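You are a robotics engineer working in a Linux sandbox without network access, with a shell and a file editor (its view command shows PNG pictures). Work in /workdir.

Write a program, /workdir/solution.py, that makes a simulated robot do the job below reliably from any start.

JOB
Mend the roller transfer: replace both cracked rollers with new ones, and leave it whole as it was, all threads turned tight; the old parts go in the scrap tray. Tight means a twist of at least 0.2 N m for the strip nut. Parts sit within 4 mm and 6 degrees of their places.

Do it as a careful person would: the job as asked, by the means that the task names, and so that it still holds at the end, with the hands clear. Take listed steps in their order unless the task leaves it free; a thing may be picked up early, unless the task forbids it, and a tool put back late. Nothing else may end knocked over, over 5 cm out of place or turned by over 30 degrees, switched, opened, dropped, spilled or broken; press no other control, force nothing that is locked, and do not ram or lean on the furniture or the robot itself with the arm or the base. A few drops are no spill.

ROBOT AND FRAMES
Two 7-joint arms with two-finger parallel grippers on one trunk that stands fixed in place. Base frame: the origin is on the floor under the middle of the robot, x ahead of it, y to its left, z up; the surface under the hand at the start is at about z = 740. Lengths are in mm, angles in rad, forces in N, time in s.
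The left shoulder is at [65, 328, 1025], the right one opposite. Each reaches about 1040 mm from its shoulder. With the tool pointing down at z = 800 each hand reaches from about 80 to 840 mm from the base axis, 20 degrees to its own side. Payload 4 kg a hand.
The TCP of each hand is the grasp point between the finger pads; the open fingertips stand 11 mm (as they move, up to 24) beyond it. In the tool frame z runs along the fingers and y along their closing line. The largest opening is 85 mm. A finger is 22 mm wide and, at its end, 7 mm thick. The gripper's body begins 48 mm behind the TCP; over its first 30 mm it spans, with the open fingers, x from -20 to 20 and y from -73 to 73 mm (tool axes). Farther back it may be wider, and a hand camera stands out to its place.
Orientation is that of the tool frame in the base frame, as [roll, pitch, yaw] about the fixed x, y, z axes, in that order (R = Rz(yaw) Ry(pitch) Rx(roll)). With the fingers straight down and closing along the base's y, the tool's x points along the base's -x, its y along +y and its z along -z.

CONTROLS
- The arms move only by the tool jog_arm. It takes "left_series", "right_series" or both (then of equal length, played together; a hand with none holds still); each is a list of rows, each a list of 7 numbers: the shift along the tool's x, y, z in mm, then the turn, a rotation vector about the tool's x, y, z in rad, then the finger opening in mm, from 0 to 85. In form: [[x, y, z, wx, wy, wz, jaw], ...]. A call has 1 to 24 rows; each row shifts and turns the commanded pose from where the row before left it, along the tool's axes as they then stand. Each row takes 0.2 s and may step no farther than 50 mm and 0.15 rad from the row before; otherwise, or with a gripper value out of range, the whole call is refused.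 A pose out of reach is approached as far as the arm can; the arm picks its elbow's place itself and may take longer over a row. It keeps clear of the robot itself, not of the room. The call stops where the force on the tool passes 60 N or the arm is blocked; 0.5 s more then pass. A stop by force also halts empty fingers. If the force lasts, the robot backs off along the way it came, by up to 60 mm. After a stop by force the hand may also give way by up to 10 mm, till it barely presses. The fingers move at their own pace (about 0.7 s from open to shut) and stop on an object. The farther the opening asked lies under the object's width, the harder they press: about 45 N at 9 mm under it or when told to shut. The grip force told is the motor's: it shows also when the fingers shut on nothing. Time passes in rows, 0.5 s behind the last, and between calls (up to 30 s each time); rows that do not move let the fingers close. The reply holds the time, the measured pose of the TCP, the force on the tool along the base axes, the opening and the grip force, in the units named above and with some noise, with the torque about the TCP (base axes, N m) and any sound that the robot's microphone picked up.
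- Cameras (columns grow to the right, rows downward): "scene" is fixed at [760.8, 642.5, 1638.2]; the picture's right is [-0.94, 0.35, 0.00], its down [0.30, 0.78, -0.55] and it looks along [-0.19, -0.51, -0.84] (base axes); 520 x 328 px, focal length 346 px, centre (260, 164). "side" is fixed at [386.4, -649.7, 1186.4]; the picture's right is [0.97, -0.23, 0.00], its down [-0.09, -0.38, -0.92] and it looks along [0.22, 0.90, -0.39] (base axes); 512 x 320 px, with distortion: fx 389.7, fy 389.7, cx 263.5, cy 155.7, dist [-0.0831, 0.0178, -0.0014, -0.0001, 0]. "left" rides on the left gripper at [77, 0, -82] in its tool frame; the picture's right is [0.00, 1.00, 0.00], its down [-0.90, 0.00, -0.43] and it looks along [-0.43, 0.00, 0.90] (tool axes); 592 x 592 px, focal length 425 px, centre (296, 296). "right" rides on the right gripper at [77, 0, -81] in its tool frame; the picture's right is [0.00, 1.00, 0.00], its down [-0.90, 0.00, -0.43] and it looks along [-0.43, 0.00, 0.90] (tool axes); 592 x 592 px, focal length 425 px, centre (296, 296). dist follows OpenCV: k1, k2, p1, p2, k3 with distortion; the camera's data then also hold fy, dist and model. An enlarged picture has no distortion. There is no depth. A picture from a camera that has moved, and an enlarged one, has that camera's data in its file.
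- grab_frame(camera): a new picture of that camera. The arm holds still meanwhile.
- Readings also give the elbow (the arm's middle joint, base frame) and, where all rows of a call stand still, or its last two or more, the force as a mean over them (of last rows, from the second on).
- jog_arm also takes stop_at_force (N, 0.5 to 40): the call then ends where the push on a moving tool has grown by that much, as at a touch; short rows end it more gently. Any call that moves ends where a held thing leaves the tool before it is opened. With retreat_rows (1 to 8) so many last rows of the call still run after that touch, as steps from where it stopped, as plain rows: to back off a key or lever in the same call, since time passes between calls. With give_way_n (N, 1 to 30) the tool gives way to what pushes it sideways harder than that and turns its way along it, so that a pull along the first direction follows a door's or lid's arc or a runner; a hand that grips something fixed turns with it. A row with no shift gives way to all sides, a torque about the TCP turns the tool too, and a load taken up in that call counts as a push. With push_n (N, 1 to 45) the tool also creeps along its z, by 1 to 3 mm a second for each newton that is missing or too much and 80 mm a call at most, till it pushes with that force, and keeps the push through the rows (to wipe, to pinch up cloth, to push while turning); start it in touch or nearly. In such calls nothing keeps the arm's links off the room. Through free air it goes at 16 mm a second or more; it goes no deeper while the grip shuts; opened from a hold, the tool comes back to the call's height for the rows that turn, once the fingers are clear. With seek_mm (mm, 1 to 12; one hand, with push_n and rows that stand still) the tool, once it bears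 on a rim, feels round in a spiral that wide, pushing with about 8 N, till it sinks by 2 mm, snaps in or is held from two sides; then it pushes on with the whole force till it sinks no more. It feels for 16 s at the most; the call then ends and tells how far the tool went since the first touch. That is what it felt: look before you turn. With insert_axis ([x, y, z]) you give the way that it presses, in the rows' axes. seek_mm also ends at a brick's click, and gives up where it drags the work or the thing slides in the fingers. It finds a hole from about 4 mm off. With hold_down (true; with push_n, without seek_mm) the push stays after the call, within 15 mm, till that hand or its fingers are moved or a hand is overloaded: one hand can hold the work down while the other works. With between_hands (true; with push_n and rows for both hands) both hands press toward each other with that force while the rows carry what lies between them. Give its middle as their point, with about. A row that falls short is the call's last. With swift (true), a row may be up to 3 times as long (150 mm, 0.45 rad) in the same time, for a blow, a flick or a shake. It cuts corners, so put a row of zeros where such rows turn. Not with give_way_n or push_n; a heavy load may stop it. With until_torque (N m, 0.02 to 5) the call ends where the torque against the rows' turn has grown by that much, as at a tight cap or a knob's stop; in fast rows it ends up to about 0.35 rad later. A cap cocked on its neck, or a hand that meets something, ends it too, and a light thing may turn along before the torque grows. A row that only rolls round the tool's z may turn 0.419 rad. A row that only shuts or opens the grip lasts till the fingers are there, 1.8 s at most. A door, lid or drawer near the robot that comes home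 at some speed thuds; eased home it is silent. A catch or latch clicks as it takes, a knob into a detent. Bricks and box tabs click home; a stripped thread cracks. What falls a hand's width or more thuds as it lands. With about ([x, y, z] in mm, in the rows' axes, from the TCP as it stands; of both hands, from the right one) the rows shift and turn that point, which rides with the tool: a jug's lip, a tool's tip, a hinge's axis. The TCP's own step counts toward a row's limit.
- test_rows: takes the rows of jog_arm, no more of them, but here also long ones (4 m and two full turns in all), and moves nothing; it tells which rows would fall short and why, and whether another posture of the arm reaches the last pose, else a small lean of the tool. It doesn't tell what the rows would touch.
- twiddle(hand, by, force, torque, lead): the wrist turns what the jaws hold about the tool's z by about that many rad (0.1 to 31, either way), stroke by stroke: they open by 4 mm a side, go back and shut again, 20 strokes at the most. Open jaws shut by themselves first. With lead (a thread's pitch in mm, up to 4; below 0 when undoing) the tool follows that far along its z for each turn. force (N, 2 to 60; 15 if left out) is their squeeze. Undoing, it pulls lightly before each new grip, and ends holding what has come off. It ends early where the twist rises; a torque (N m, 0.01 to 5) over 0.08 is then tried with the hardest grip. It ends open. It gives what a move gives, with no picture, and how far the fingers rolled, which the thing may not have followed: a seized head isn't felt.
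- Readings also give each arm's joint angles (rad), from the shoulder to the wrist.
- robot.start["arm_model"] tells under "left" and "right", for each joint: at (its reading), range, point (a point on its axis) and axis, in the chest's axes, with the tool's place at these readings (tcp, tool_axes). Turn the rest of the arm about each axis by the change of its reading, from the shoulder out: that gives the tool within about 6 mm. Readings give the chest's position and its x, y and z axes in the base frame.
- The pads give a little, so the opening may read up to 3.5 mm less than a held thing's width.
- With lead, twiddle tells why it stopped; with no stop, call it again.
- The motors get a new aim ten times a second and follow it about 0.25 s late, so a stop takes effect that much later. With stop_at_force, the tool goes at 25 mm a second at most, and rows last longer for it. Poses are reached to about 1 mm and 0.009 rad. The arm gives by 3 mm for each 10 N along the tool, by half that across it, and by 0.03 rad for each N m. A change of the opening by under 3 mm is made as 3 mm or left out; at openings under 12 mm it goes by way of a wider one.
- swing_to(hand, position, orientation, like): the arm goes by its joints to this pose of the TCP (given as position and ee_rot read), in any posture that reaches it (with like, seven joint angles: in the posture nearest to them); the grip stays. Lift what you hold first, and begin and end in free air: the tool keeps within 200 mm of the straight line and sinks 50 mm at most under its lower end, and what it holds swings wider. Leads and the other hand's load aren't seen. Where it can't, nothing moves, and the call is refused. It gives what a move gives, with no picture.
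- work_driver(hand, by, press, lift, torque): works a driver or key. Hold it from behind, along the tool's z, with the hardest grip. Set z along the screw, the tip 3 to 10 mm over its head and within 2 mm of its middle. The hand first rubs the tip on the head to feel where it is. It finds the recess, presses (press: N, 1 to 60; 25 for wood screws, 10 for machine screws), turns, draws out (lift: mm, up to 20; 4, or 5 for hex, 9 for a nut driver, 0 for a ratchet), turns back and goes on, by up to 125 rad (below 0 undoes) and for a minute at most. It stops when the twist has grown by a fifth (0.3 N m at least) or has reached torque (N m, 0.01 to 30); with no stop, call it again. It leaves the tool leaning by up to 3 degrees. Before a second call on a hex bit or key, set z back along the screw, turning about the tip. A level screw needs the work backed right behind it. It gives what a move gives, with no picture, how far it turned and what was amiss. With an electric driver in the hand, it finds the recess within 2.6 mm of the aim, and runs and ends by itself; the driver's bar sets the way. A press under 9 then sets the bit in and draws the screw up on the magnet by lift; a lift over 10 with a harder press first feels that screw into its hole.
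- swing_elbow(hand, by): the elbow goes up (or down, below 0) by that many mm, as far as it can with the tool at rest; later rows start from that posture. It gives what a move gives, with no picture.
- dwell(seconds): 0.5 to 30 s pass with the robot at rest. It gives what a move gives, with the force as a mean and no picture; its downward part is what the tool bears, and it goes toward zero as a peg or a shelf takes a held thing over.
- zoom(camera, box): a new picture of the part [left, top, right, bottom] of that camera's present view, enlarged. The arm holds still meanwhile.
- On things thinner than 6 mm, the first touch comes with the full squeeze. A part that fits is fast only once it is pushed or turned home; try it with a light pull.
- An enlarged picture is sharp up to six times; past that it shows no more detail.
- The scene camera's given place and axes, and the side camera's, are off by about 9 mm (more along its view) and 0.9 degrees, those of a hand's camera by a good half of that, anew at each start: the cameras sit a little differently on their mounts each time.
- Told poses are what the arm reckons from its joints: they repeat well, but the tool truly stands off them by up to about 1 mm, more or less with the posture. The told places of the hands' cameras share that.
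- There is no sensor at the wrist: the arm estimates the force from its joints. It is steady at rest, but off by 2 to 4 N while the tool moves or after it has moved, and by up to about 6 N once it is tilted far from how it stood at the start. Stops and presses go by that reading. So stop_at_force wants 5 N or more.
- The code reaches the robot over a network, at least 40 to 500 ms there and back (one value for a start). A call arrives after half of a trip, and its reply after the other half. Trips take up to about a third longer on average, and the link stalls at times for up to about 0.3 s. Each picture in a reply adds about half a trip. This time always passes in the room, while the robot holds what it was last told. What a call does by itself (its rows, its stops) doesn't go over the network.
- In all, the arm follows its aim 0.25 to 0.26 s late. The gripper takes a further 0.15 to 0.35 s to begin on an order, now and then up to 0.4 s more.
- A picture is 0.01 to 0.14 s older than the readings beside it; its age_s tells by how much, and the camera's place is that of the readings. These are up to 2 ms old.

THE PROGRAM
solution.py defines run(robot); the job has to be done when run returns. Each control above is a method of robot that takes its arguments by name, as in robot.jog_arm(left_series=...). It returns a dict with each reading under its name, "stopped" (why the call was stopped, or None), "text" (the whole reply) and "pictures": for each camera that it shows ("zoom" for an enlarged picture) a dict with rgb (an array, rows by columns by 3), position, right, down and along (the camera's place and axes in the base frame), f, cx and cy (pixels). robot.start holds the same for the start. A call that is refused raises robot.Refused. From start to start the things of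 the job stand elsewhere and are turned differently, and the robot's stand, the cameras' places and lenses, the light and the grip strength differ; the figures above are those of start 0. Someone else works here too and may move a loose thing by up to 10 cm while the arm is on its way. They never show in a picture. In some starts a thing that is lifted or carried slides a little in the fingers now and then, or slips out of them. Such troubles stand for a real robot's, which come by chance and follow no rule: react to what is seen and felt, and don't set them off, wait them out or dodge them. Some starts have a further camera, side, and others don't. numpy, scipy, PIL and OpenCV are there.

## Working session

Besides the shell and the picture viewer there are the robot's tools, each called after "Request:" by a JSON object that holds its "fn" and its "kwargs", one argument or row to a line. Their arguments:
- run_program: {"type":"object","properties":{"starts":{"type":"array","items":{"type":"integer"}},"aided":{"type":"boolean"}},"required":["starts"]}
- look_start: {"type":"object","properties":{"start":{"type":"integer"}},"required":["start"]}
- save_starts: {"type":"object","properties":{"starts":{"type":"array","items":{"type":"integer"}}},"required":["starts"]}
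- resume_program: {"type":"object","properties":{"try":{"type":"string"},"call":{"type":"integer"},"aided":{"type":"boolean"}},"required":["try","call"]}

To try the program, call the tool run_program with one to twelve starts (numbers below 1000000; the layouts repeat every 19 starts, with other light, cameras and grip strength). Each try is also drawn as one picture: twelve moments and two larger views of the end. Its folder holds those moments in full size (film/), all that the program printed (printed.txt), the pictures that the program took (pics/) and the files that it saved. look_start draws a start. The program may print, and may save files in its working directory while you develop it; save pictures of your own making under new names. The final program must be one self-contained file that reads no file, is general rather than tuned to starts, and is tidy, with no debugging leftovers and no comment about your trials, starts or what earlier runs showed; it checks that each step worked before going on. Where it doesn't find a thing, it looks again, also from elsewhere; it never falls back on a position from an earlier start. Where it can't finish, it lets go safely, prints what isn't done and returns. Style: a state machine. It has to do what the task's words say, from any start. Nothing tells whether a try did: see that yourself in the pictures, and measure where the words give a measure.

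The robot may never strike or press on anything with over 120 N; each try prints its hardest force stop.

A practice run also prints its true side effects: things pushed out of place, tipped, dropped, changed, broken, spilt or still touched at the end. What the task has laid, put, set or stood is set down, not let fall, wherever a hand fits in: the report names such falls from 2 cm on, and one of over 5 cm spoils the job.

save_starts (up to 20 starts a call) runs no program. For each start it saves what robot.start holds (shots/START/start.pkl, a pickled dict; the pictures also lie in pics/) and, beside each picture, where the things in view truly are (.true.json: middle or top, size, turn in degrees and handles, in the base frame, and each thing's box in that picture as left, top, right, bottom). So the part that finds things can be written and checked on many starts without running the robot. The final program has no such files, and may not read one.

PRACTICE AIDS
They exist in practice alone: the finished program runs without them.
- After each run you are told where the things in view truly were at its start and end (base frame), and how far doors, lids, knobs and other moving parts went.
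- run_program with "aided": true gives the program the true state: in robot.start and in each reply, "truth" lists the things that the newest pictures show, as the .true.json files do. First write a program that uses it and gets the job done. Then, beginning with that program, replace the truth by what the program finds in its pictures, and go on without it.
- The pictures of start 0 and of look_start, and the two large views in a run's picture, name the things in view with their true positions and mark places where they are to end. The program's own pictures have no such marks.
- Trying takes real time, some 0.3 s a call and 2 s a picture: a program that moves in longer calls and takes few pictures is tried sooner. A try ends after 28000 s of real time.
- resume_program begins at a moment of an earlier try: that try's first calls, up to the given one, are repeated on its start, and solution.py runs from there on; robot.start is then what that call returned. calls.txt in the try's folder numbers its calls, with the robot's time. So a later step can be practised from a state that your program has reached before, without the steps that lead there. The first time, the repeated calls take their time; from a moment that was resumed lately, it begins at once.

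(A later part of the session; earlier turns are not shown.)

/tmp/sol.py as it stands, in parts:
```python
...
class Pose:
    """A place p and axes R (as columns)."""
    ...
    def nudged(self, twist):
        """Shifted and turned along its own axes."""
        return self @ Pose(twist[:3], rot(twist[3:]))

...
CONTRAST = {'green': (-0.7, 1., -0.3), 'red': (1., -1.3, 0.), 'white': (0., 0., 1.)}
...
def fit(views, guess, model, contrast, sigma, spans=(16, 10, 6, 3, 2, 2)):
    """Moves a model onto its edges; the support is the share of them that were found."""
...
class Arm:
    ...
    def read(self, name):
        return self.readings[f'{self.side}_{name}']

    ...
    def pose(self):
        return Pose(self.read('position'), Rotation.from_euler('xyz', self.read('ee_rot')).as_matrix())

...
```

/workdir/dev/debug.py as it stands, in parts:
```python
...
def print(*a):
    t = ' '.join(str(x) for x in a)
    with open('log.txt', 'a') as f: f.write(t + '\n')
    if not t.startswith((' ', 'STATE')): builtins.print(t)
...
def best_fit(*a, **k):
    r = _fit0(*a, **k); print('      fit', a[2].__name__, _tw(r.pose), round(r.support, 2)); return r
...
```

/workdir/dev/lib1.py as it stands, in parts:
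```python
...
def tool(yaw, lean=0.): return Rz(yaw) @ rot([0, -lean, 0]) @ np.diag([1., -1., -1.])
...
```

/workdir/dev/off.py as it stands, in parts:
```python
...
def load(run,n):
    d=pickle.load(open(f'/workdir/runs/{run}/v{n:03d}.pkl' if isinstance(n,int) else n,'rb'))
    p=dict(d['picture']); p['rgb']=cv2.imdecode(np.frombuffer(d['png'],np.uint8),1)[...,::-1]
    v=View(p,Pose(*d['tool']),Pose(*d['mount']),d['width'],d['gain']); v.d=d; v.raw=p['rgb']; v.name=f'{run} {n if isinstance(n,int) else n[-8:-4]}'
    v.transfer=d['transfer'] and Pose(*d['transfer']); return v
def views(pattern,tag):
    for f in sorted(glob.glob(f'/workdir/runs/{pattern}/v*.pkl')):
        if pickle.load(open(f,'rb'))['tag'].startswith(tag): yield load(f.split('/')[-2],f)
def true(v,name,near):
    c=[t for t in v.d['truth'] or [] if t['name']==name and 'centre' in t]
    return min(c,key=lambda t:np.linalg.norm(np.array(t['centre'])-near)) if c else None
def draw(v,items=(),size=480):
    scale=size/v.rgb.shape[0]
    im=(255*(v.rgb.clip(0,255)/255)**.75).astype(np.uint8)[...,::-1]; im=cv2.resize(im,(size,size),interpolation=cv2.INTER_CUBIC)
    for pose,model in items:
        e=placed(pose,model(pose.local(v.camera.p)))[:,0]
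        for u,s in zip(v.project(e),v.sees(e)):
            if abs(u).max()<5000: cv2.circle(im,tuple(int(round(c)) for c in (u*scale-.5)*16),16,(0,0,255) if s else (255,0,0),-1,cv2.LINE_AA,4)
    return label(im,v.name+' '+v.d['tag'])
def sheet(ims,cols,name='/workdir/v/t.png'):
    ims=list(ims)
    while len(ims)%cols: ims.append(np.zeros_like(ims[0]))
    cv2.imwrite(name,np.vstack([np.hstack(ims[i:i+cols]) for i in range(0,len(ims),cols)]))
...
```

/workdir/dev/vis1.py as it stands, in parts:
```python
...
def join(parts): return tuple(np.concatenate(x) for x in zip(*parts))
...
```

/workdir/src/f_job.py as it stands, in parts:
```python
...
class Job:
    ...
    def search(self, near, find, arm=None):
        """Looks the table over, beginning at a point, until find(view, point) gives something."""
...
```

```bash
cd /workdir && for s in 0 1 2 5 6 7 8 10 11 12 13; do echo "== $s"; grep 'PLACE\|SEEN nut\|SEEN strip\|LOWERED' runs/012_start$s/log.txt | sed 's/(x \([-+0-9]*\), y \([-+0-9]*\))//; s/err.*//; s/LOWERED.* /L/; s/SEEN//' | tr -s ' ' | sed 's/\([0-9]\)\.[0-9]*\( \|\]\)/\1\2/g' | awk '{ if ($1=="nut"||$1=="strip") printf "%s %s %s; ", $1,$2,$3; else printf "%s; ", $0}'; echo; done | cut -c1-520
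```

```text
== 0
 PLACE [-124 48 7];  L0.9;  PLACE [-126 -42 7];  L0.9;  PLACE [-210 4 6];  L0.4;  PLACE [-170 4 6];  L0.5;  L-0.2;  L0.4;  L1.0;  L0.7; strip [449 155;  L1.0; strip [689 151; strip [409 154;  L0.3; strip [551 150; nut [493 108;  L0.8; nut [688 150; nut [493 196;  L1.0; nut [550 150; 
== 1
 PLACE [-124 44 7];  L0.6;  PLACE [-124 -46 7];  L0.6;  PLACE [-210 0 6];  L0.2;  PLACE [-170 0 6];  L0.3;  L-0.1;  L-0.3;  L0.3;  L0.4; strip [449 -49;  L0.4; strip [689 -50; strip [410 -49;  L0.2; strip [551 -49; nut [495 -94;  L0.5; nut [689 -49; nut [499 -6;  L0.5; nut [551 -49; 
== 2
 PLACE [-124 44 7];  L0.3;  PLACE [-124 -46 7];  L0.5;  PLACE [-174 -10 5];  L0.1;  PLACE [-212 -104 5];  L-0.1;  L-0.2;  L-0.2;  L1.9;  L1.6; strip [357 -52; strip [356 -52; strip [356 -52; strip [356 -52; strip [356 -52; strip [356 -52; 
== 5
nut [550 0;  PLACE [-124 44 7];  L0.6;  PLACE [-126 -46 7];  L0.5;  PLACE [-210 -0 6];  L-0.0;  PLACE [-170 -0 6];  L0.0;  L-0.4;  L-0.6;  L0.3;  L0.4; strip [449 2;  L0.3; strip [689 -0; strip [408 0;  L0.1; strip [550 0; nut [492 -46;  L0.3; nut [689 0; nut [493 45;  L0.2; nut [550 0; 
== 6
 PLACE [-124 46 7];  L0.5;  PLACE [-126 -44 7];  L0.6;  PLACE [-168 8 6];  L0.4;  PLACE [-206 108 6];  L0.3;  L-3.5;  L-0.0;  L0.7;  L0.6; strip [363 57;  L0.3; strip [639 -49; strip [401 -42;  L0.1; strip [501 -49; nut [444 -93;  L0.8; nut [639 -49; nut [444 -3;  L0.5; nut [501 -49; 
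== 7
 PLACE [-126 44 7];  L0.7; nut [688 98;  PLACE [-124 -46 7];  L0.8;  PLACE [-210 -2 5];  L0.4;  PLACE [-170 -2 5];  L0.3;  L-0.6;  L-1.0;  L0.8;  L0.8; strip [448 99;  L1.0; strip [687 99; strip [409 99;  L0.1; strip [550 99; nut [494 53;  L0.3; nut [688 99; nut [493 142;  L0.6; nut [550 99; 
== 8
 PLACE [-126 44 8];  L0.7;  PLACE [-124 -46 8];  L0.7; strip [501 50;  PLACE [-170 -14 6];  L0.0;  PLACE [-208 -104 6];  L0.3;  L-0.3;  L-0.6;  L1.1;  L1.1; strip [360 -51; strip [361 -51; strip [361 -51; strip [361 -51; strip [361 -51; strip [361 -51; 
== 10
 PLACE [-124 44 7];  L0.6;  PLACE [-126 -46 7];  L0.6;  PLACE [-188 18 6];  L-0.0;  PLACE [-228 72 6];  L0.1;  L-0.4;  L-0.7;  L1.2;  L1.2; strip [341 71; strip [341 71; strip [341 71; strip [341 72; strip [341 71; strip [341 71; 
== 11
 PLACE [-126 46 8];  L0.1;  PLACE [-126 -44 8];  L0.1;  PLACE [-210 0 6];  L0.0;  PLACE [-170 0 6];  L0.2;  L-0.9;  L-1.5;  L1.0;  L1.0; strip [500 98;  L0.6; strip [739 98; strip [459 98;  L0.1; strip [600 98; nut [544 53;  L-0.0; nut [739 99; nut [739 99; nut [544 144;  L-0.3; nut [601 99; 
== 12
 PLACE [-124 46 7];  L0.8;  PLACE [-124 -44 7];  L0.4;  PLACE [-210 -0 6];  L0.3;  PLACE [-170 -0 6];  L0.1;  L-0.3;  L1.3;  L1.5;  L1.2; strip [450 -52;  L0.9; strip [689 -52; strip [409 -51;  L0.2; strip [550 -51; nut [496 -94;  L0.7; nut [689 -51; nut [497 -4;  L0.5; nut [551 -50; 
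== 13
 PLACE [-126 48 8];  L1.0;  PLACE [-126 -42 8];  L1.0;  PLACE [-168 0 7];  L0.8;  PLACE [-204 -90 7];  L0.6;  L-0.9;  L-0.7;  L1.1;  L1.1; strip [366 -40; strip [366 -40; strip [366 -40; strip [366 -40; strip [366 -40; strip [366 -40; 
```

```bash
cd /workdir && cat > dev/track.py <<'E'
import pickle,glob,sys,numpy as np
# prints every change of place of the things in the truth lists
for run in sys.argv[1:]:
    seen={}
    for f in sorted(glob.glob(f'/workdir/runs/{run}/v*.pkl')):
        d=pickle.load(open(f,'rb'))
        for t in d['truth'] or []:
            if 'centre' not in t: continue
            L=seen.setdefault(t['name'],[]); c=np.array(t['centre'])
            if all(np.linalg.norm(c-x)>4 for x in L):
                L.append(c)
                if int(f[-7:-4])>22 and not d['tag'].startswith('hold'): print(run,f[-8:-4],d['tag'],'|',t['name'],t['centre'],t['yaw'],t['tilt'])
E
python3 dev/track.py 012_start13 012_start9; grep -n 'v05[0-9]' runs/012_start13/log.txt | head -12; python3 dev/off.py 4 400 012_start9:31,32,33,34; grep -h leaflet runs/012_start*/log.txt | head -3
```

```text
012_start13 v028 overview | strip nut [445.0, 96.0, 747.0] 67.0 0
012_start13 v033 overview | strip nut [445.0, 5.0, 747.0] 68.0 0
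012_start13 v038 overview | guide strip [403.0, 48.0, 746.0] -90.0 0
012_start13 v038 overview | strip nut [469.0, -55.0, 747.0] 67.0 0
012_start13 v043 overview | guide strip [366.0, -41.0, 746.0] -90.0 0
012_start13 v044 overview | cracked roller [648.0, 340.0, 828.0] -71.0 0
012_start13 v046 overview | cracked roller [650.0, 342.0, 757.0] -71.0 9
012_start13 v047 overview | cracked roller [635.0, 384.0, 827.0] -71.0 0
012_start13 v049 close new roller | cracked roller [636.0, 383.0, 757.0] -72.0 3
012_start13 v051 close new roller | white roller [568.0, 116.0, 777.0] -90.0 11
012_start13 v055 close new roller | white roller [568.0, -16.0, 777.0] -90.0 10
012_start9 v028 overview | strip nut [443.0, 194.0, 747.0] 158.0 0
012_start9 v031 overview | strip nut [545.0, 148.0, 758.0] 127.0 90
263:    v050 #186 r hold new roller f425 at [570.56 114.11 820.85]
277:    v051 #196 r close new roller f425 at [564.94 114.69 916.79]
286:    v052 #200 l close new roller f425 at [565.92 114.99 918.94]
293:    v053 #204 r close new roller f425 at [ 596.85 -217.5   908.08]
301:    v054 #210 r hold new roller f425 at [571.98 -17.89 820.31]
315:    v055 #220 r close new roller f425 at [565.86 -17.04 916.87]
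323:    v056 #224 l close strip f425 at [365.98 -32.78 893.97]
330:    v057 #226 l close strip f425 at [365.77 -32.74 892.39]
337:    v058 #228 l close strip f425 at [365.89 -32.86 892.58]
344:    v059 #230 l close strip f425 at [365.89 -32.86 892.48]
```

View /workdir/v/t.png

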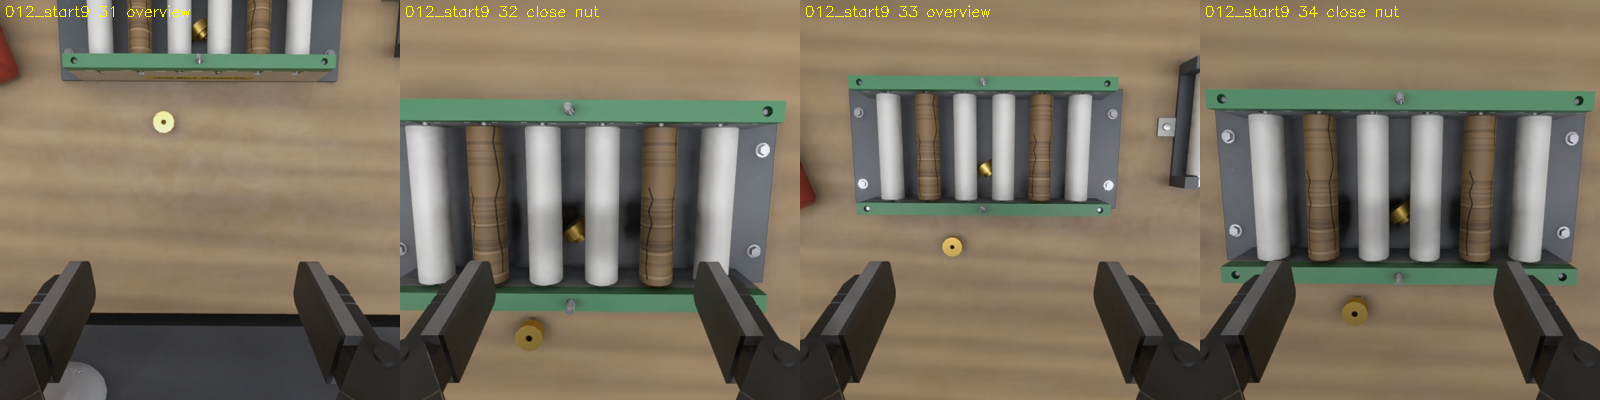

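```bash
cd /workdir && python3 - <<'E'
import re
for s,lo,hi in ((6,293,340),(5,341,365),(0,0,0),(11,519,533),(11,328,351),(1,0,0),(12,0,0)):
    L=open(f'runs/012_start{s}/log.txt').read().split('\n')
    if not lo:
        i=[k for k,l in enumerate(L) if 'TIGHT' in l][0]; L=L[i-20:i]; lo,hi=0,9999
    out=[]
    for l in L:
        m=re.search(r'#(\d+) t\d+ \w jog_a n(\d+) .*M(\[.*?\]) w([\d.]+)/([\d.]+)',l)
        if m and lo<=int(m[1])<=hi: out.append(('%s:%d'%(m[4],round(100*eval(m[3])[2]))) if m[2]=='1' else '|'+m[4]+'/'+m[5])
    print(s,' '.join(out))
E
grep -h 'HOLD strip' -B3 runs/012_*/log.txt | grep -o ' w1[0-9.]*' | sort | uniq -c; grep -h -o ' w1[0-9.]*/' runs/012_*/log.txt | sort | uniq -c
cat > /tmp/a.py <<'E'
exec(open('/workdir/dev/off.py').read())
CONTRAST['brown']=(-1.,1.3,0.)
ims=[]
for v in views('012_start*','hold cracked'):
    hold=Pose(*v.d['hold']); e=v.tool@hold
    shifts = [(x, 0, z, 0, pitch, 0) for pitch in (0, 0.15, -0.15) for x in (0, 4, -4, 9, -9) for z in (0, -4)]
    f=best_fit([v],[e.nudged(s) for s in shifts],roller_model,'brown',[5,.7,3,1e-4,.1,.01],good=.85)
    t=true(v,'cracked roller',e.p); print(v.name,f.pose.p-t['centre'],round(np.degrees(np.arcsin(f.pose.R[2,0])),1),round(f.support,2))
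    if len(ims)<4: ims.append(draw(v,[(f.pose,roller_model)],400))
for v in list(views('012_start13','hold new'))+list(views('012_start12','hold new')):
    e=v.tool@Pose(*v.d['hold']); f=fit([v],e,roller_model,'white',[5,.7,3,1e-4,.1,.01]); ims.append(draw(v,[(f.pose,roller_model)],400))
sheet(ims,4)
E
python3 /tmp/a.py
```

```text
6 |25.5/40.0 25.2:2 25.2:-5 24.9:-19 24.4:-9 24.1:8 24.1:9 24.1:18 24.1:24 24.1:24 24.1:26 24.4:22 24.4:36 24.4:37 24.4:43 24.9:36 25.2:37 25.5:32 25.5:25 25.5:23 26.1:19 26.1:21 26.1:3 |25.2/39.5 |25.2/39.5 |25.2/39.5 25.2:28 25.5:26 25.5:32 26.1:18 26.1:20 26.1:16 26.1:5 25.5:-7 25.5:-12 25.2:-8 24.9:-13 24.4:-23 24.1:-4 24.1:18 24.4:39 24.9:41 25.2:37 25.2:31 25.5:26 25.5:14 26.1:19 26.1:5
5 |25.9/52.1 25.9:10 25.6:-4 25.6:-11 25.2:-29 24.8:-32 24.5:-34 24.1:7 24.1:25 24.1:31 24.1:31 24.1:36 24.5:47 24.5:41 24.5:51 24.5:46 24.5:47 24.8:59 25.2:44 25.6:43 25.6:30 25.6:28 25.9:17 |24.5/52.0 |24.5/51.8
0 |24.0/45.7 |24.0/44.3 |24.0/45.0 |24.0/44.1 |25.7/44.5 25.7:28 25.2:-7 24.8:-13 24.5:2 24.0:22 24.0:24 24.0:23 24.0:39 24.0:39 24.0:42 24.5:50 24.5:45 24.5:44 24.5:65 24.8:52
11 |25.5/47.6 26.0:34 26.0:15 26.0:17 26.0:10 25.5:13 25.5:16 25.3:-1 24.9:-23 24.4:-12 24.0:18 24.0:59 24.4:67 38.1:6 38.1:-3
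11 |26.0/47.4 26.0:19 26.0:17 26.0:17 26.0:17 26.0:18 26.0:26 26.0:24 26.0:1 26.0:2 26.0:19 26.0:13 26.0:-3 26.0:8 26.0:6 26.0:29 26.0:39 26.0:16 26.0:11 26.0:1 26.0:1 26.0:1 26.0:-2 |25.3/47.8
1 |24.0/44.7 |24.0/44.8 |24.0/45.1 |24.0/44.7 |26.1/44.3 26.1:20 25.5:17 25.5:15 25.2:-3 25.2:0 24.9:-6 24.0:21 24.0:36 24.0:26 24.0:49 24.0:32 24.0:47 24.3:44 24.3:76 24.3:63
12 |24.0/39.8 |24.0/40.5 |24.0/39.7 |24.0/39.8 |24.0/39.8 |25.6/39.8 25.6:46 25.6:50 26.0:34 26.0:44 26.0:14 25.6:32 25.6:26 25.6:13 25.2:4 24.8:10 24.4:4 24.0:29 24.4:56 24.4:66
     64  w13.9/
    111  w14.0/
     52  w14.1/
012_start0 v046 [ 3.23  1.02 -0.22] 0.8 0.63
012_start0 v049 [2.28 1.37 0.8 ] -0.6 0.65
012_start1 v044 [ 2.86  1.53 -0.59] 1.0 0.7
012_start1 v047 [1.62 0.89 0.29] -0.3 0.75
012_start10 v044 [ 1.9  -0.19  0.48] -0.2 0.61
012_start10 v049 [ 2.04  0.01 -0.14] 1.3 0.59
012_start11 v044 [ 2.41 -0.94 -0.59] 1.2 0.64
012_start11 v047 [ 2.85 -0.97 -0.24] 1.0 0.64
012_start12 v044 [ 3.04 -2.72 -0.43] -0.1 0.51
012_start12 v047 [ 0.54 -0.23  0.31] -0.8 0.63
012_start13 v045 [ 1.35  1.43 -0.31] 1.6 0.65
012_start13 v048 [ 1.16  1.67 -0.74] 1.6 0.64
012_start2 v045 [ 2.19  1.55 -0.31] 1.2 0.65
012_start2 v048 [ 2.27  1.38 -0.06] 1.2 0.71
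012_start5 v047 [1.52 1.9  0.72] 1.6 0.66
012_start5 v050 [1.95 2.21 0.55] 1.2 0.68
012_start6 v045 [ 1.46 -1.24  0.53] -0.7 0.55
012_start6 v048 [ 2.11 -1.79 -0.24] 0.9 0.55
012_start7 v048 [ 4.97 -0.34  0.18] 0.4 0.56
012_start7 v051 [ 4.96 -0.37 -0.33] 0.3 0.63
012_start8 v047 [ 2.64  0.65 -0.11] 1.4 0.57
012_start8 v050 [ 4.1   0.46 -0.13] 0.7 0.57
```

View /workdir/v/t.png

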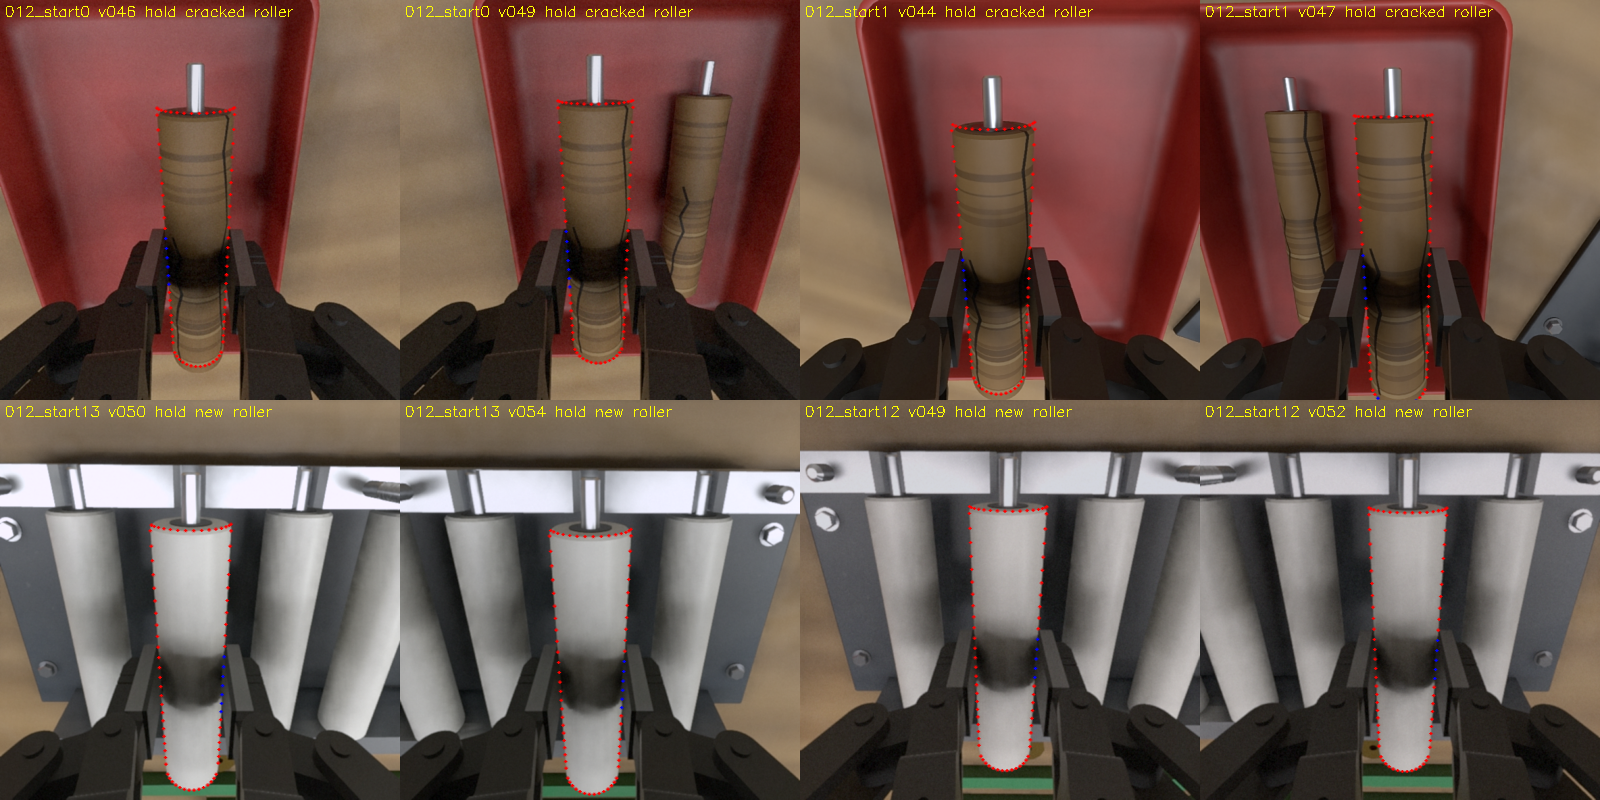

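```bash
cd /workdir; wc -l src/*.py dev/*.py; cat src/a_base.py src/b_view.py
```

```text
  119 src/a_base.py
  147 src/b_view.py
  157 src/c_fit.py
  112 src/d_parts.py
  217 src/e_arm.py
  566 src/f_job.py
   74 dev/debug.py
   23 dev/kin.py
   59 dev/lib0.py
  133 dev/lib1.py
    8 dev/mont.py
   32 dev/off.py
   16 dev/screw.py
   30 dev/t_cal.py
   12 dev/track.py
   23 dev/vis0.py
   87 dev/vis1.py
 1815 total
"""Mends the roller transfer.

The nuts and the guide strips come off and are laid on the table, the cracked
rollers go into the scrap tray, new ones go from the rack into their slots, and
the strips and nuts go back on. Everything is found with the hand cameras, which
are first calibrated on the transfer itself. Lengths are in mm, angles in rad.
"""
from collections import namedtuple

import cv2
import numpy as np
from scipy.spatial.transform import Rotation

UP = np.array([0., 0., 1.])
DOWN = np.diag([1., -1., -1.])      # axes of a tool that points down, camera ahead
TABLE_GUESS = 740.

# The transfer, in its own axes: origin on the table under its middle, x along the rollers.
STRIP_X = 69.
SLOTS_Y = (110., 66., 22., -22., -66., -110.)
ROLLER_Z, STRIP_Z, NUT_Z, STUD_TOP = 37., 52., 65.5, 71.
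THREAD_LEAD, THREAD_TURNS = 1., 6.3
TRAY_FLOOR, TRAY_RIM = 4., 40.

# The robot.
OPEN = 85.
FINGER_REACH, FINGER_HALF = 24., 11.
UPPER_ARM, FOREARM, WRIST_LENGTH = 421., 314., 310.
LEAST_SPAN, MOST_SPAN = 280., 712.   # from the shoulder to the wrist
HOME_JOINTS = [-0.4, 0.1, 0., 1.9, 0., 1.1, 0.]


class Trouble(Exception):
    """A step has not worked, and its state has to be tried again."""


# ---------------------------------------------------------------- geometry

def rot(vector):
    return cv2.Rodrigues(np.array(vector, float))[0]


def rotvec(matrix):
    return Rotation.from_matrix(matrix).as_rotvec()


def unit(v):
    return v / (np.linalg.norm(v, axis=-1, keepdims=True) + 1e-12)


def wrap(angle, period=2 * np.pi):
    return (angle + period / 2) % period - period / 2


def spacing(a, b):
    """The distance between two points, seen from above."""
    return float(np.hypot(a[0] - b[0], a[1] - b[1]))


class Pose:
    """A place p and axes R (as columns)."""

    def __init__(self, p, axes=np.eye(3)):
        self.p, self.R = np.array(p, float), np.array(axes, float)

    def __matmul__(self, other):
        return Pose(self.at(other.p), self.R @ other.R)

    def inverse(self):
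        return Pose(-self.R.T @ self.p, self.R.T)

    def at(self, local):
        return np.asarray(local, float) @ self.R.T + self.p

    def local(self, points):
        return (np.asarray(points, float) - self.p) @ self.R

    def moved(self, shift):
        return Pose(self.p + shift, self.R)

    def raised(self, by):
        return self.moved(UP * by)

    def at_height(self, z):
        return self.raised(z - self.p[2])

    def nudged(self, twist):
        """Shifted and turned along its own axes."""
        return self @ Pose(twist[:3], rot(twist[3:]))

    def turned(self, angle, about=None):
        """Turned about a plumb line."""
        about = self.p if about is None else about
        turn = rot(UP * angle)
        return Pose(about + turn @ (self.p - about), turn @ self.R)

    def twist_to(self, other):
        step = self.inverse() @ other
        return np.r_[step.p, rotvec(step.R)]

    @property
    def yaw(self):
        return float(np.arctan2(self.R[1, 0], self.R[0, 0]))


def level(p, yaw=0.):
    return Pose(p, rot(UP * yaw))


def tool_axes(yaw, lean):
    """Fingers down and the camera toward yaw; a lean swings the wrist the other way."""
    return rot(UP * yaw) @ rot([0, -lean, 0]) @ DOWN


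def tool_yaw(axes):
    return float(np.arctan2(axes[0, 1], -axes[1, 1]))


CAMERA_MOUNT = Pose([77., 0., -81.8], rot([0, -0.4452, 0]) @ rot(UP * np.pi / 2))


# ---------------------------------------------------------------- pictures

def told_camera(picture):
    u, _, vt = np.linalg.svd(np.stack([picture[k] for k in ('right', 'down', 'along')], 1))
    return Pose(picture['position'], u @ vt)


def tints(rgb):
    """How red and how yellow colours are, whatever their brightness."""
    r, g, b = np.moveaxis(np.log(rgb + 6), -1, 0)
    return r - g, g - b


def is_colour(name, rgb):
    red, yellow = tints(rgb)
    if name == 'green':
        return (red < -0.2) & (yellow > 0.05)
    if name == 'red':
        return (red > 0.55) & (yellow < 0.3)
    if name == 'brass':
        return (red > -0.08) & (yellow - red > 0.22) & (yellow > 0.33)
    if name == 'brown':
        return (red > 0.26) & (red < 0.55) & (yellow > 0.27) & (yellow - red < 0.22)
    if name == 'wood':
        return (red > 0.08) & (red < 0.4) & (yellow > 0.08) & (yellow - red < 0.18)
    return (abs(red) < 0.1) & (abs(yellow) < 0.12) & (rgb[..., 2] > 95)


# Mixes of red, green and blue that are brighter on a thing of that colour than beside it.
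CONTRAST = {'green': (-0.7, 1., -0.3), 'red': (1., -1.3, 0.), 'white': (0., 0., 1.)}


class View:
    """A picture from a hand's camera, and where the hand was."""

    def __init__(self, picture, tool, mount, width, gain):
        self.f, self.centre = picture['f'], np.array([picture['cx'], picture['cy']], float)
        self.detail = np.sqrt(self.f / 425)
        self.rgb = cv2.GaussianBlur(picture['rgb'].astype(np.float32), (0, 0), 0.6 * self.detail)
        self.rgb *= gain
        self.tool, self.camera, self.width = tool, tool @ mount, width

    def project(self, points):
        local = self.camera.local(points)
        return self.centre + self.f * local[..., :2] / np.maximum(local[..., 2:], 1e-3)

    def ray(self, pixel):
        """The way from the camera to what a pixel shows, for each mm of depth."""
        return self.camera.R @ np.r_[(np.array(pixel) - self.centre) / self.f, 1]

    def sample(self, pixels):
        at = (pixels - 0.5).astype(np.float32).reshape(len(pixels), -1, 2)
        rgb = cv2.remap(self.rgb, at, None, cv2.INTER_LINEAR, borderMode=cv2.BORDER_REPLICATE)
        return rgb.reshape(*pixels.shape[:-1], 3)

    def sees(self, points):
        """Which points lie in the picture and not behind the gripper."""
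        pixels = self.project(points)
        seen = ((pixels > 3) & (pixels < np.array(self.rgb.shape[1::-1]) - 3)).all(-1)
        half = self.width / 2
        tip = np.interp(self.width, [26, 40, 60, 85], [24, 22.6, 18.9, 11])
        boxes = [([-12, half, tip - 40], [12, half + 9, tip + 1]),
                 ([-15, half + 3, -50], [15, half + 20, tip - 13]),
                 ([-20, half + 3, -60], [20, half + 35, tip - 44]),
                 ([-38, 0, -200], [20, 75, -49])]
        for mirror in ([1, 1, 1], [1, -1, 1]):
            eye = self.tool.local(self.camera.p) * mirror
            way = self.tool.local(points) * mirror - eye + 1e-9
            for low, high in boxes:
                a, b = (low - eye) / way, (high - eye) / way
                seen &= np.minimum(a, b).max(-1).clip(0) >= np.maximum(a, b).min(-1).clip(None, 1)
        return seen

    def colours(self, points):
        return self.sample(self.project(points))

    def find_edges(self, contrast, points, along, outward, span):
        """For each point of a model, the nearest clear edge across it: pixel, normal, strength."""
        pixels = self.project(points)
        tangent = unit(self.project(points + 0.2 * along) - pixels)
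        normal = np.stack([tangent[:, 1], -tangent[:, 0]], 1)
        normal *= np.sign(((self.project(points + 0.2 * outward) - pixels) * normal).sum(1))[:, None]
        step = 0.5 * self.detail
        count = int(np.ceil(span / 0.5)) + 3
        across = np.arange(-count, count + 1) * step
        profile = sum(self.sample(pixels[:, None] + across[:, None] * normal[:, None]
                                  + aside * self.detail * tangent[:, None])
                      for aside in (-1.2, 0., 1.2)) / 3
        fall = profile[:, :-4] - profile[:, 4:]
        if contrast in CONTRAST:
            fall = fall @ CONTRAST[contrast]
        else:
            shade = (profile[:, :-4] + profile[:, 4:]).mean(-1) / 2
            fall = np.linalg.norm(fall, axis=-1) * 6 / np.sqrt(shade + 20)
        peaks = (fall[:, 1:-1] >= fall[:, :-2]) & (fall[:, 1:-1] > fall[:, 2:])
        heights = np.where(peaks, fall[:, 1:-1], 0)
        best = np.argmax(heights / (1 + (across[3:-3] / (span * self.detail)) ** 2), 1)
        rows = np.arange(len(points))
        a, b, c = (fall[rows, best + i] for i in range(3))
        offset = across[best + 3] + step * np.clip(0.5 * (a - c) / np.minimum(a - 2 * b + c, -1e-6), -1, 1)
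        return pixels + offset[:, None] * normal, normal, heights[rows, best]


class Plan:
    """What a view shows of a level plane round an origin, as a map seen from above."""

    CELL = 2.

    def __init__(self, view, origin, radius):
        self.origin = origin
        self.points = origin.at(self.grid(radius))
        self.rgb, self.seen = view.colours(self.points), view.sees(self.points)

    @classmethod
    def grid(cls, radius):
        count = int(np.ceil(radius / cls.CELL))
        line = np.arange(-count, count + 1) * cls.CELL
        return np.stack(np.broadcast_arrays(line[:, None], line[None], 0.), -1)

    def mask(self, colour):
        return is_colour(colour, self.rgb) & self.seen

    def share(self, mask, boxes, yaw):
        """For each cell, the share of the mask under boxes (x, y, half length, half width) laid there."""
        radius = max(np.hypot(abs(x) + a, abs(y) + b) for x, y, a, b in boxes)
        local = self.grid(radius) @ rot(UP * (yaw - self.origin.yaw))
        kernel = np.max([((np.array([a, b]) - abs(local[..., :2] - [x, y])) / self.CELL + 0.5).clip(0, 1).prod(-1)
                         for x, y, a, b in boxes], 0).astype(np.float32)
        return cv2.filter2D(mask.astype(np.float32), -1, kernel / kernel.sum(), borderType=cv2.BORDER_CONSTANT)

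    def matches(self, colour, inside, outside, least=0.4):
        """Poses where the colour fills one set of boxes and leaves the other free, best first."""
        mask = self.mask(colour)
        if not mask.any():
            return []
        yaws = self.origin.yaw + np.radians(np.arange(-90, 90, 3))
        scores = np.array([self.share(mask, inside, yaw) - 0.6 * self.share(mask, outside, yaw) for yaw in yaws])
        best, turn = scores.max(0), scores.argmax(0)
        found = []
        while best.max() > least and len(found) < 8:
            cell = np.unravel_index(best.argmax(), best.shape)
            found.append(level(self.points[cell], yaws[turn[cell]]))
            _, _, length, width = inside[0]
            best[(abs(found[-1].local(self.points)[..., :2]) < [1.5 * length, 1.6 * width + 3]).all(-1)] = 0
        return found
```

```bash
cd /workdir; cat src/c_fit.py src/d_parts.py
```

```text
# ---------------------------------------------------------------- models and their fit
# A model gives, for an eye in the thing's own axes, the edges that show from there:
# an array of (point, direction along the edge, direction out of the thing).

def straight(start, end, outward, count):
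    start, end = np.array(start, float), np.array(end, float)
    points = start + (np.arange(count)[:, None] + 0.5) / count * (end - start)
    return np.stack(np.broadcast_arrays(points, unit(end - start), np.array(outward, float)), 1)


def circle(centre, radius, count, flats=None):
    """A ring about z, round or with flats; a radius below zero makes it a hole's."""
    angles = (np.arange(count) + 0.5) * 2 * np.pi / count
    aside = wrap(angles, 2 * np.pi / flats) if flats else np.zeros(count)
    outward = np.stack([np.cos(angles - aside), np.sin(angles - aside), np.zeros(count)], 1)
    along = np.cross(UP, outward)
    return np.stack([centre + radius * (outward + np.tan(aside)[:, None] * along), along, outward], 1)


def rectangle(length, width, z, corner, counts):
    return np.concatenate(
        [straight([corner - length, s * width, z], [length - corner, s * width, z], [0, s, 0], counts[0]) for s in (1, -1)]
        + [straight([s * length, corner - width, z], [s * length, width - corner, z], [s, 0, 0], counts[1]) for s in (1, -1)])


def placed(pose, edges):
    edges = edges @ pose.R.T
    edges[:, 0] += pose.p
    return edges


def cylinder(eye, radius, low, high, counts, ends=True, flats=None):
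    """The outline of a cylinder about z and the rims of its side; with ends, all round the nearer end."""
    edges = []
    if np.hypot(*eye[:2]) > 1.2 * radius:
        spread = np.arccos(radius / np.hypot(*eye[:2]))
        for angle in np.arctan2(eye[1], eye[0]) + np.array([-spread, spread]):
            outward = np.array([np.cos(angle), np.sin(angle), 0])
            edges.append(straight(radius * outward + UP * low, radius * outward + UP * high, outward, counts[0]))
    for z, sign in ((low, -1), (high, 1)):
        rim = circle(UP * z, radius, counts[1], flats)
        facing = (unit(eye - rim[:, 0]) * rim[:, 2]).sum(1) > 0.1
        rim[facing, 2] = UP * sign
        edges.append(rim if ends and sign * (eye[2] - z) > 0 else rim[facing])
    return np.concatenate(edges)


def strip_model(eye):
    return np.concatenate([rectangle(145, 7, 6, 2, (72, 6)), circle([0, 0, 6], -3.3, 20)]
                          + [circle([x, 0, 6], -3.3, 12) for x in (-133, 133)])


def tipped_strip_model(eye):
    return rectangle(145, 6, 7, 2, (48, 8))


def transfer_model(eye):
    strip = strip_model(eye)
    strip = strip[abs(strip[:, 0, 0]) > 22]
    return np.concatenate([placed(level([x, 0, STRIP_Z], np.pi / 2), strip) for x in (-STRIP_X, STRIP_X)])


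def roller_model(eye):
    lying = Pose([0, 0, 0], rot([0, np.pi / 2, 0]))
    return placed(lying, cylinder(lying.local(eye), 13, -59.5, 59.5, (24, 36), ends=False))


def nut_model(eye):
    edges = [cylinder(eye, 12.56, -2.5, 7.5, (1, 48), flats=12)]
    if abs(eye[2]) > 0.3 * np.linalg.norm(eye):
        edges.append(circle(UP * 7.5 * np.sign(eye[2]), -3.2, 20))
    if eye[2] < 0.3 * np.linalg.norm(eye):
        edges.append(cylinder(eye, 7, -7.5, -2.5, (2, 24)))
    return np.concatenate(edges)


def tray_model(eye):
    return rectangle(100, 70, TRAY_RIM, 18, (24, 16))


Fit = namedtuple('Fit', 'pose support')


def twist_rows(pose, points, slopes):
    return np.hstack([slopes @ pose.R, np.cross(points - pose.p, slopes) @ pose.R])


def compare(view, pose, model, contrast, span):
    """How far a model's edges lie from the picture's, how that changes as they move, and their weights."""
    edges = placed(pose, model(pose.local(view.camera.p)))
    edges = edges[view.sees(edges[:, 0])]
    if not len(edges):
        return np.zeros((0, 3)), np.zeros((0, 3)), np.zeros(0), np.zeros(0)
    points = edges[:, 0]
    found, normal, strength = view.find_edges(contrast, points, edges[:, 1], edges[:, 2], span)

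    def misses(shift):
        return ((view.project(points + shift) - found) * normal).sum(1) / view.detail

    slopes = np.stack([misses(0.05 * axis) - misses(-0.05 * axis) for axis in np.eye(3)], 1) / 0.1
    return points, slopes, misses(0.), np.clip(strength / 4 - 1, 0, 1)


def robust_step(rows, misses, weights, strayed, sigma, span):
    """The change that best removes the misses, heeding outliers little and staying near the guess."""
    sigma = np.array(sigma, float)
    step = np.zeros(len(sigma))
    for scale in span / np.array([1, 2, 3, 4, 4]):
        weighted = rows.T * (4 * weights / (1 + ((misses + rows @ step) / scale) ** 2) ** 2)
        step = -np.linalg.solve(weighted @ rows + np.diag(sigma ** -2), weighted @ misses + strayed / sigma ** 2)
    return step


def fit(views, guess, model, contrast, sigma, spans=(16, 10, 6, 3, 2, 2)):
    """Moves a model onto its edges; the support is the share of them that were found."""
    pose, support = guess, 0.
    for span in spans:
        points, slopes, misses, weights = map(np.concatenate, zip(
            *[compare(view, pose, model, contrast, span) for view in views]))
        if len(points) < 20:
            return Fit(guess, 0.)
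        rows = twist_rows(pose, points, slopes)
        step = robust_step(rows, misses, weights, guess.twist_to(pose), sigma, span)
        pose = pose.nudged(step)
        support = float(np.mean(weights * (abs(misses + rows @ step) < 1.2)))
    return Fit(pose, support)


def best_fit(views, guesses, model, contrast, sigma, good=0.93):
    """The fit with the most support, from several guesses; a good one ends the search."""
    best = Fit(guesses[0], 0.)
    for guess in guesses:
        best = max(best, fit(views, guess, model, contrast, sigma), key=lambda found: found.support)
        if best.support >= good:
            break
    return best


def fit_mount(views, transfer, mount):
    """Finds a camera's place on its hand together with the transfer's, from views of the transfer."""
    sigma = [10, 10, 10, 1e-4, 1e-4, 0.03, 4, 4, 8, 0.01, 0.01, 0.01]
    guess, support = transfer, 0.
    for span in (16, 12, 8, 4, 3, 2, 2):
        blocks = []
        for view in views:
            view.camera = view.tool @ mount
            points, slopes, misses, weights = compare(view, transfer, transfer_model, 'green', span)
            rows = np.hstack([twist_rows(transfer, points, slopes), -twist_rows(view.camera, points, slopes)])
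            blocks.append((rows, misses, weights))
        rows, misses, weights = map(np.concatenate, zip(*blocks))
        strayed = np.r_[guess.twist_to(transfer), CAMERA_MOUNT.twist_to(mount)]
        step = robust_step(rows, misses, weights, strayed, sigma, span)
        transfer, mount = transfer.nudged(step[:6]), mount.nudged(step[6:])
        support = float(np.mean(weights * (abs(misses + rows @ step) < 1.2)))
    return Fit(level(transfer.p, transfer.yaw), support), mount


# ---------------------------------------------------------------- the parts, and finding them in a view

# width: across the grip; opening: of the fingers round it; rest: its middle over what it lies on;
# tip: how far under its middle the fingertips should go.
Kind = namedtuple('Kind', 'name colour model width opening rest tip')
NUT = Kind('nut', 'brass', nut_model, 25., 38., 7.5, 4.)
STRIP = Kind('strip', 'green', strip_model, 14., 28., 6., 4.)
NEW_ROLLER = Kind('new roller', 'white', roller_model, 26., 37., 13., 6.)
OLD_ROLLER = Kind('cracked roller', 'brown', roller_model, 26., 37., 13., 6.)


class Part:
    """A part and its seat in the transfer. Its state is 'seated', 'loose', 'parked' or 'done'."""

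    def __init__(self, kind, seat, state):
        self.kind, self.seat, self.state = kind, seat, state
        self.pose = None        # where it was last known to be
        self.felt_seat = None   # where its seat was felt to be as it came off

    def __str__(self):
        return f'{self.kind.name} (x {self.seat.p[0]:+.0f}, y {self.seat.p[1]:+.0f})'


def grasp(kind, lean):
    """The tool's pose in the axes of a part that it holds, the fingers clear of what the part lies on."""
    axes = tool_axes(0, lean)
    tip = min(kind.tip, kind.rest - 2 - FINGER_HALF * abs(np.sin(lean)))
    return Pose(axes[:, 2] * (tip / np.cos(lean) - FINGER_REACH), axes)


def slide_to_height(view, pose, z):
    """The pose at another height that shows in the same place of the picture."""
    way = pose.p - view.camera.p
    return pose.moved(way * (z - pose.p[2]) / way[2])


def spot_nuts(view, table):
    """Where brass of a nut's size shows."""
    mask = cv2.morphologyEx(is_colour('brass', view.rgb).astype(np.uint8), cv2.MORPH_OPEN, np.ones((3, 3)))
    _, _, stats, centres = cv2.connectedComponentsWithStats(mask)
    found = []
    for area, centre in zip(stats[1:, cv2.CC_STAT_AREA], centres[1:]):
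        ray = view.ray(centre + 0.5)
        depth = (table + NUT.rest - view.camera.p[2]) / ray[2]
        if depth > 0 and 120 < area * (depth / view.f) ** 2 < 2500:
            found.append(level(view.camera.p + depth * ray))
    return found


def spot_bars(view, kind, near, radius):
    """Where something of a strip's or a roller's colour and shape shows."""
    length, width = (143., 6.) if kind is STRIP else (58., 10.)
    beside = [(0, s * (kind.width / 2 + 10), length, 3) for s in (1, -1)]
    beyond = [(s * (length + 14), 0, 10, width + 6) for s in (1, -1)]
    return Plan(view, level(near), radius).matches(kind.colour, [(0, 0, length, width)], beside + beyond)


def spot(view, kind, table, near, radius):
    """Rough poses of parts of a kind, as if they lay on the table, the nearest first."""
    if kind is NUT:
        found = spot_nuts(view, table)
    else:
        found = spot_bars(view, kind, [near[0], near[1], table + 13], radius)
    return sorted(found, key=lambda pose: spacing(pose.p, near))


def measure_lying(view, kind, guess, table):
    """Fits a part near a rough pose, on the table or on something that stands there."""
    heights = [guess.p[2]] + [table + kind.rest + z for z in (0, 15, 32, 50)]
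    guesses = [slide_to_height(view, guess, z) for z in heights]
    if kind is NUT:
        return best_fit([view], [pose.turned(yaw) for pose in guesses for yaw in (0, 0.26)],
                        nut_model, None, [8, 8, 12, 0.02, 0.02, 0.2])
    roll = 0.02 if kind is STRIP else 1e-4
    return best_fit([view], guesses, kind.model, kind.colour, [8, 8, 12, roll, 0.08, 0.08])


def spot_transfer(view, near):
    """Rough poses of the transfer, known by its two green strips."""
    top = STRIP_Z + STRIP.rest
    strips = [(x, 0, 6, 145) for x in (-STRIP_X, STRIP_X)]
    beside = [(x + aside, 0, 8, 145) for x in (-STRIP_X, STRIP_X) for aside in (-21, 21)]
    found = Plan(view, level(near + UP * top), 320).matches('green', strips, beside, least=0.3)
    return [pose.raised(-top) for pose in found]


def measure_transfer(view, guess):
    found = fit([view], guess, transfer_model, 'green', [10, 10, 12, 1e-4, 1e-4, 0.05])
    return level(found.pose.p, wrap(found.pose.yaw, np.pi)) if found.support > 0.7 else None


def spot_tray(view, near):
    round_it = [(0, y, 100, 8) for y in (-82, 82)] + [(x, 0, 8, 70) for x in (-112, 112)]
    found = Plan(view, level(near + UP * TRAY_RIM), 320).matches('red', [(0, 0, 98, 68)], round_it, least=0.3)
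    return [pose.raised(-TRAY_RIM) for pose in found]


def measure_tray(view, guess, least=0.6):
    found = fit([view], guess, tray_model, 'red', [15, 15, 1, 1e-4, 1e-4, 0.1])
    return level(found.pose.p, found.pose.yaw) if found.support > least else None


def slot_colour(view, seat):
    """'white' or 'brown' for the roller in a slot, None if it shows none."""
    points = seat.at([[x, y, 12] for x in range(-50, 51, 4) for y in (-4, 0, 4)])
    rgb = view.colours(points)[view.sees(points)]
    for colour, test in (('white', 'white'), ('brown', 'wood')):
        if len(rgb) > 20 and is_colour(test, rgb).mean() > 0.5:
            return colour
    return None
```

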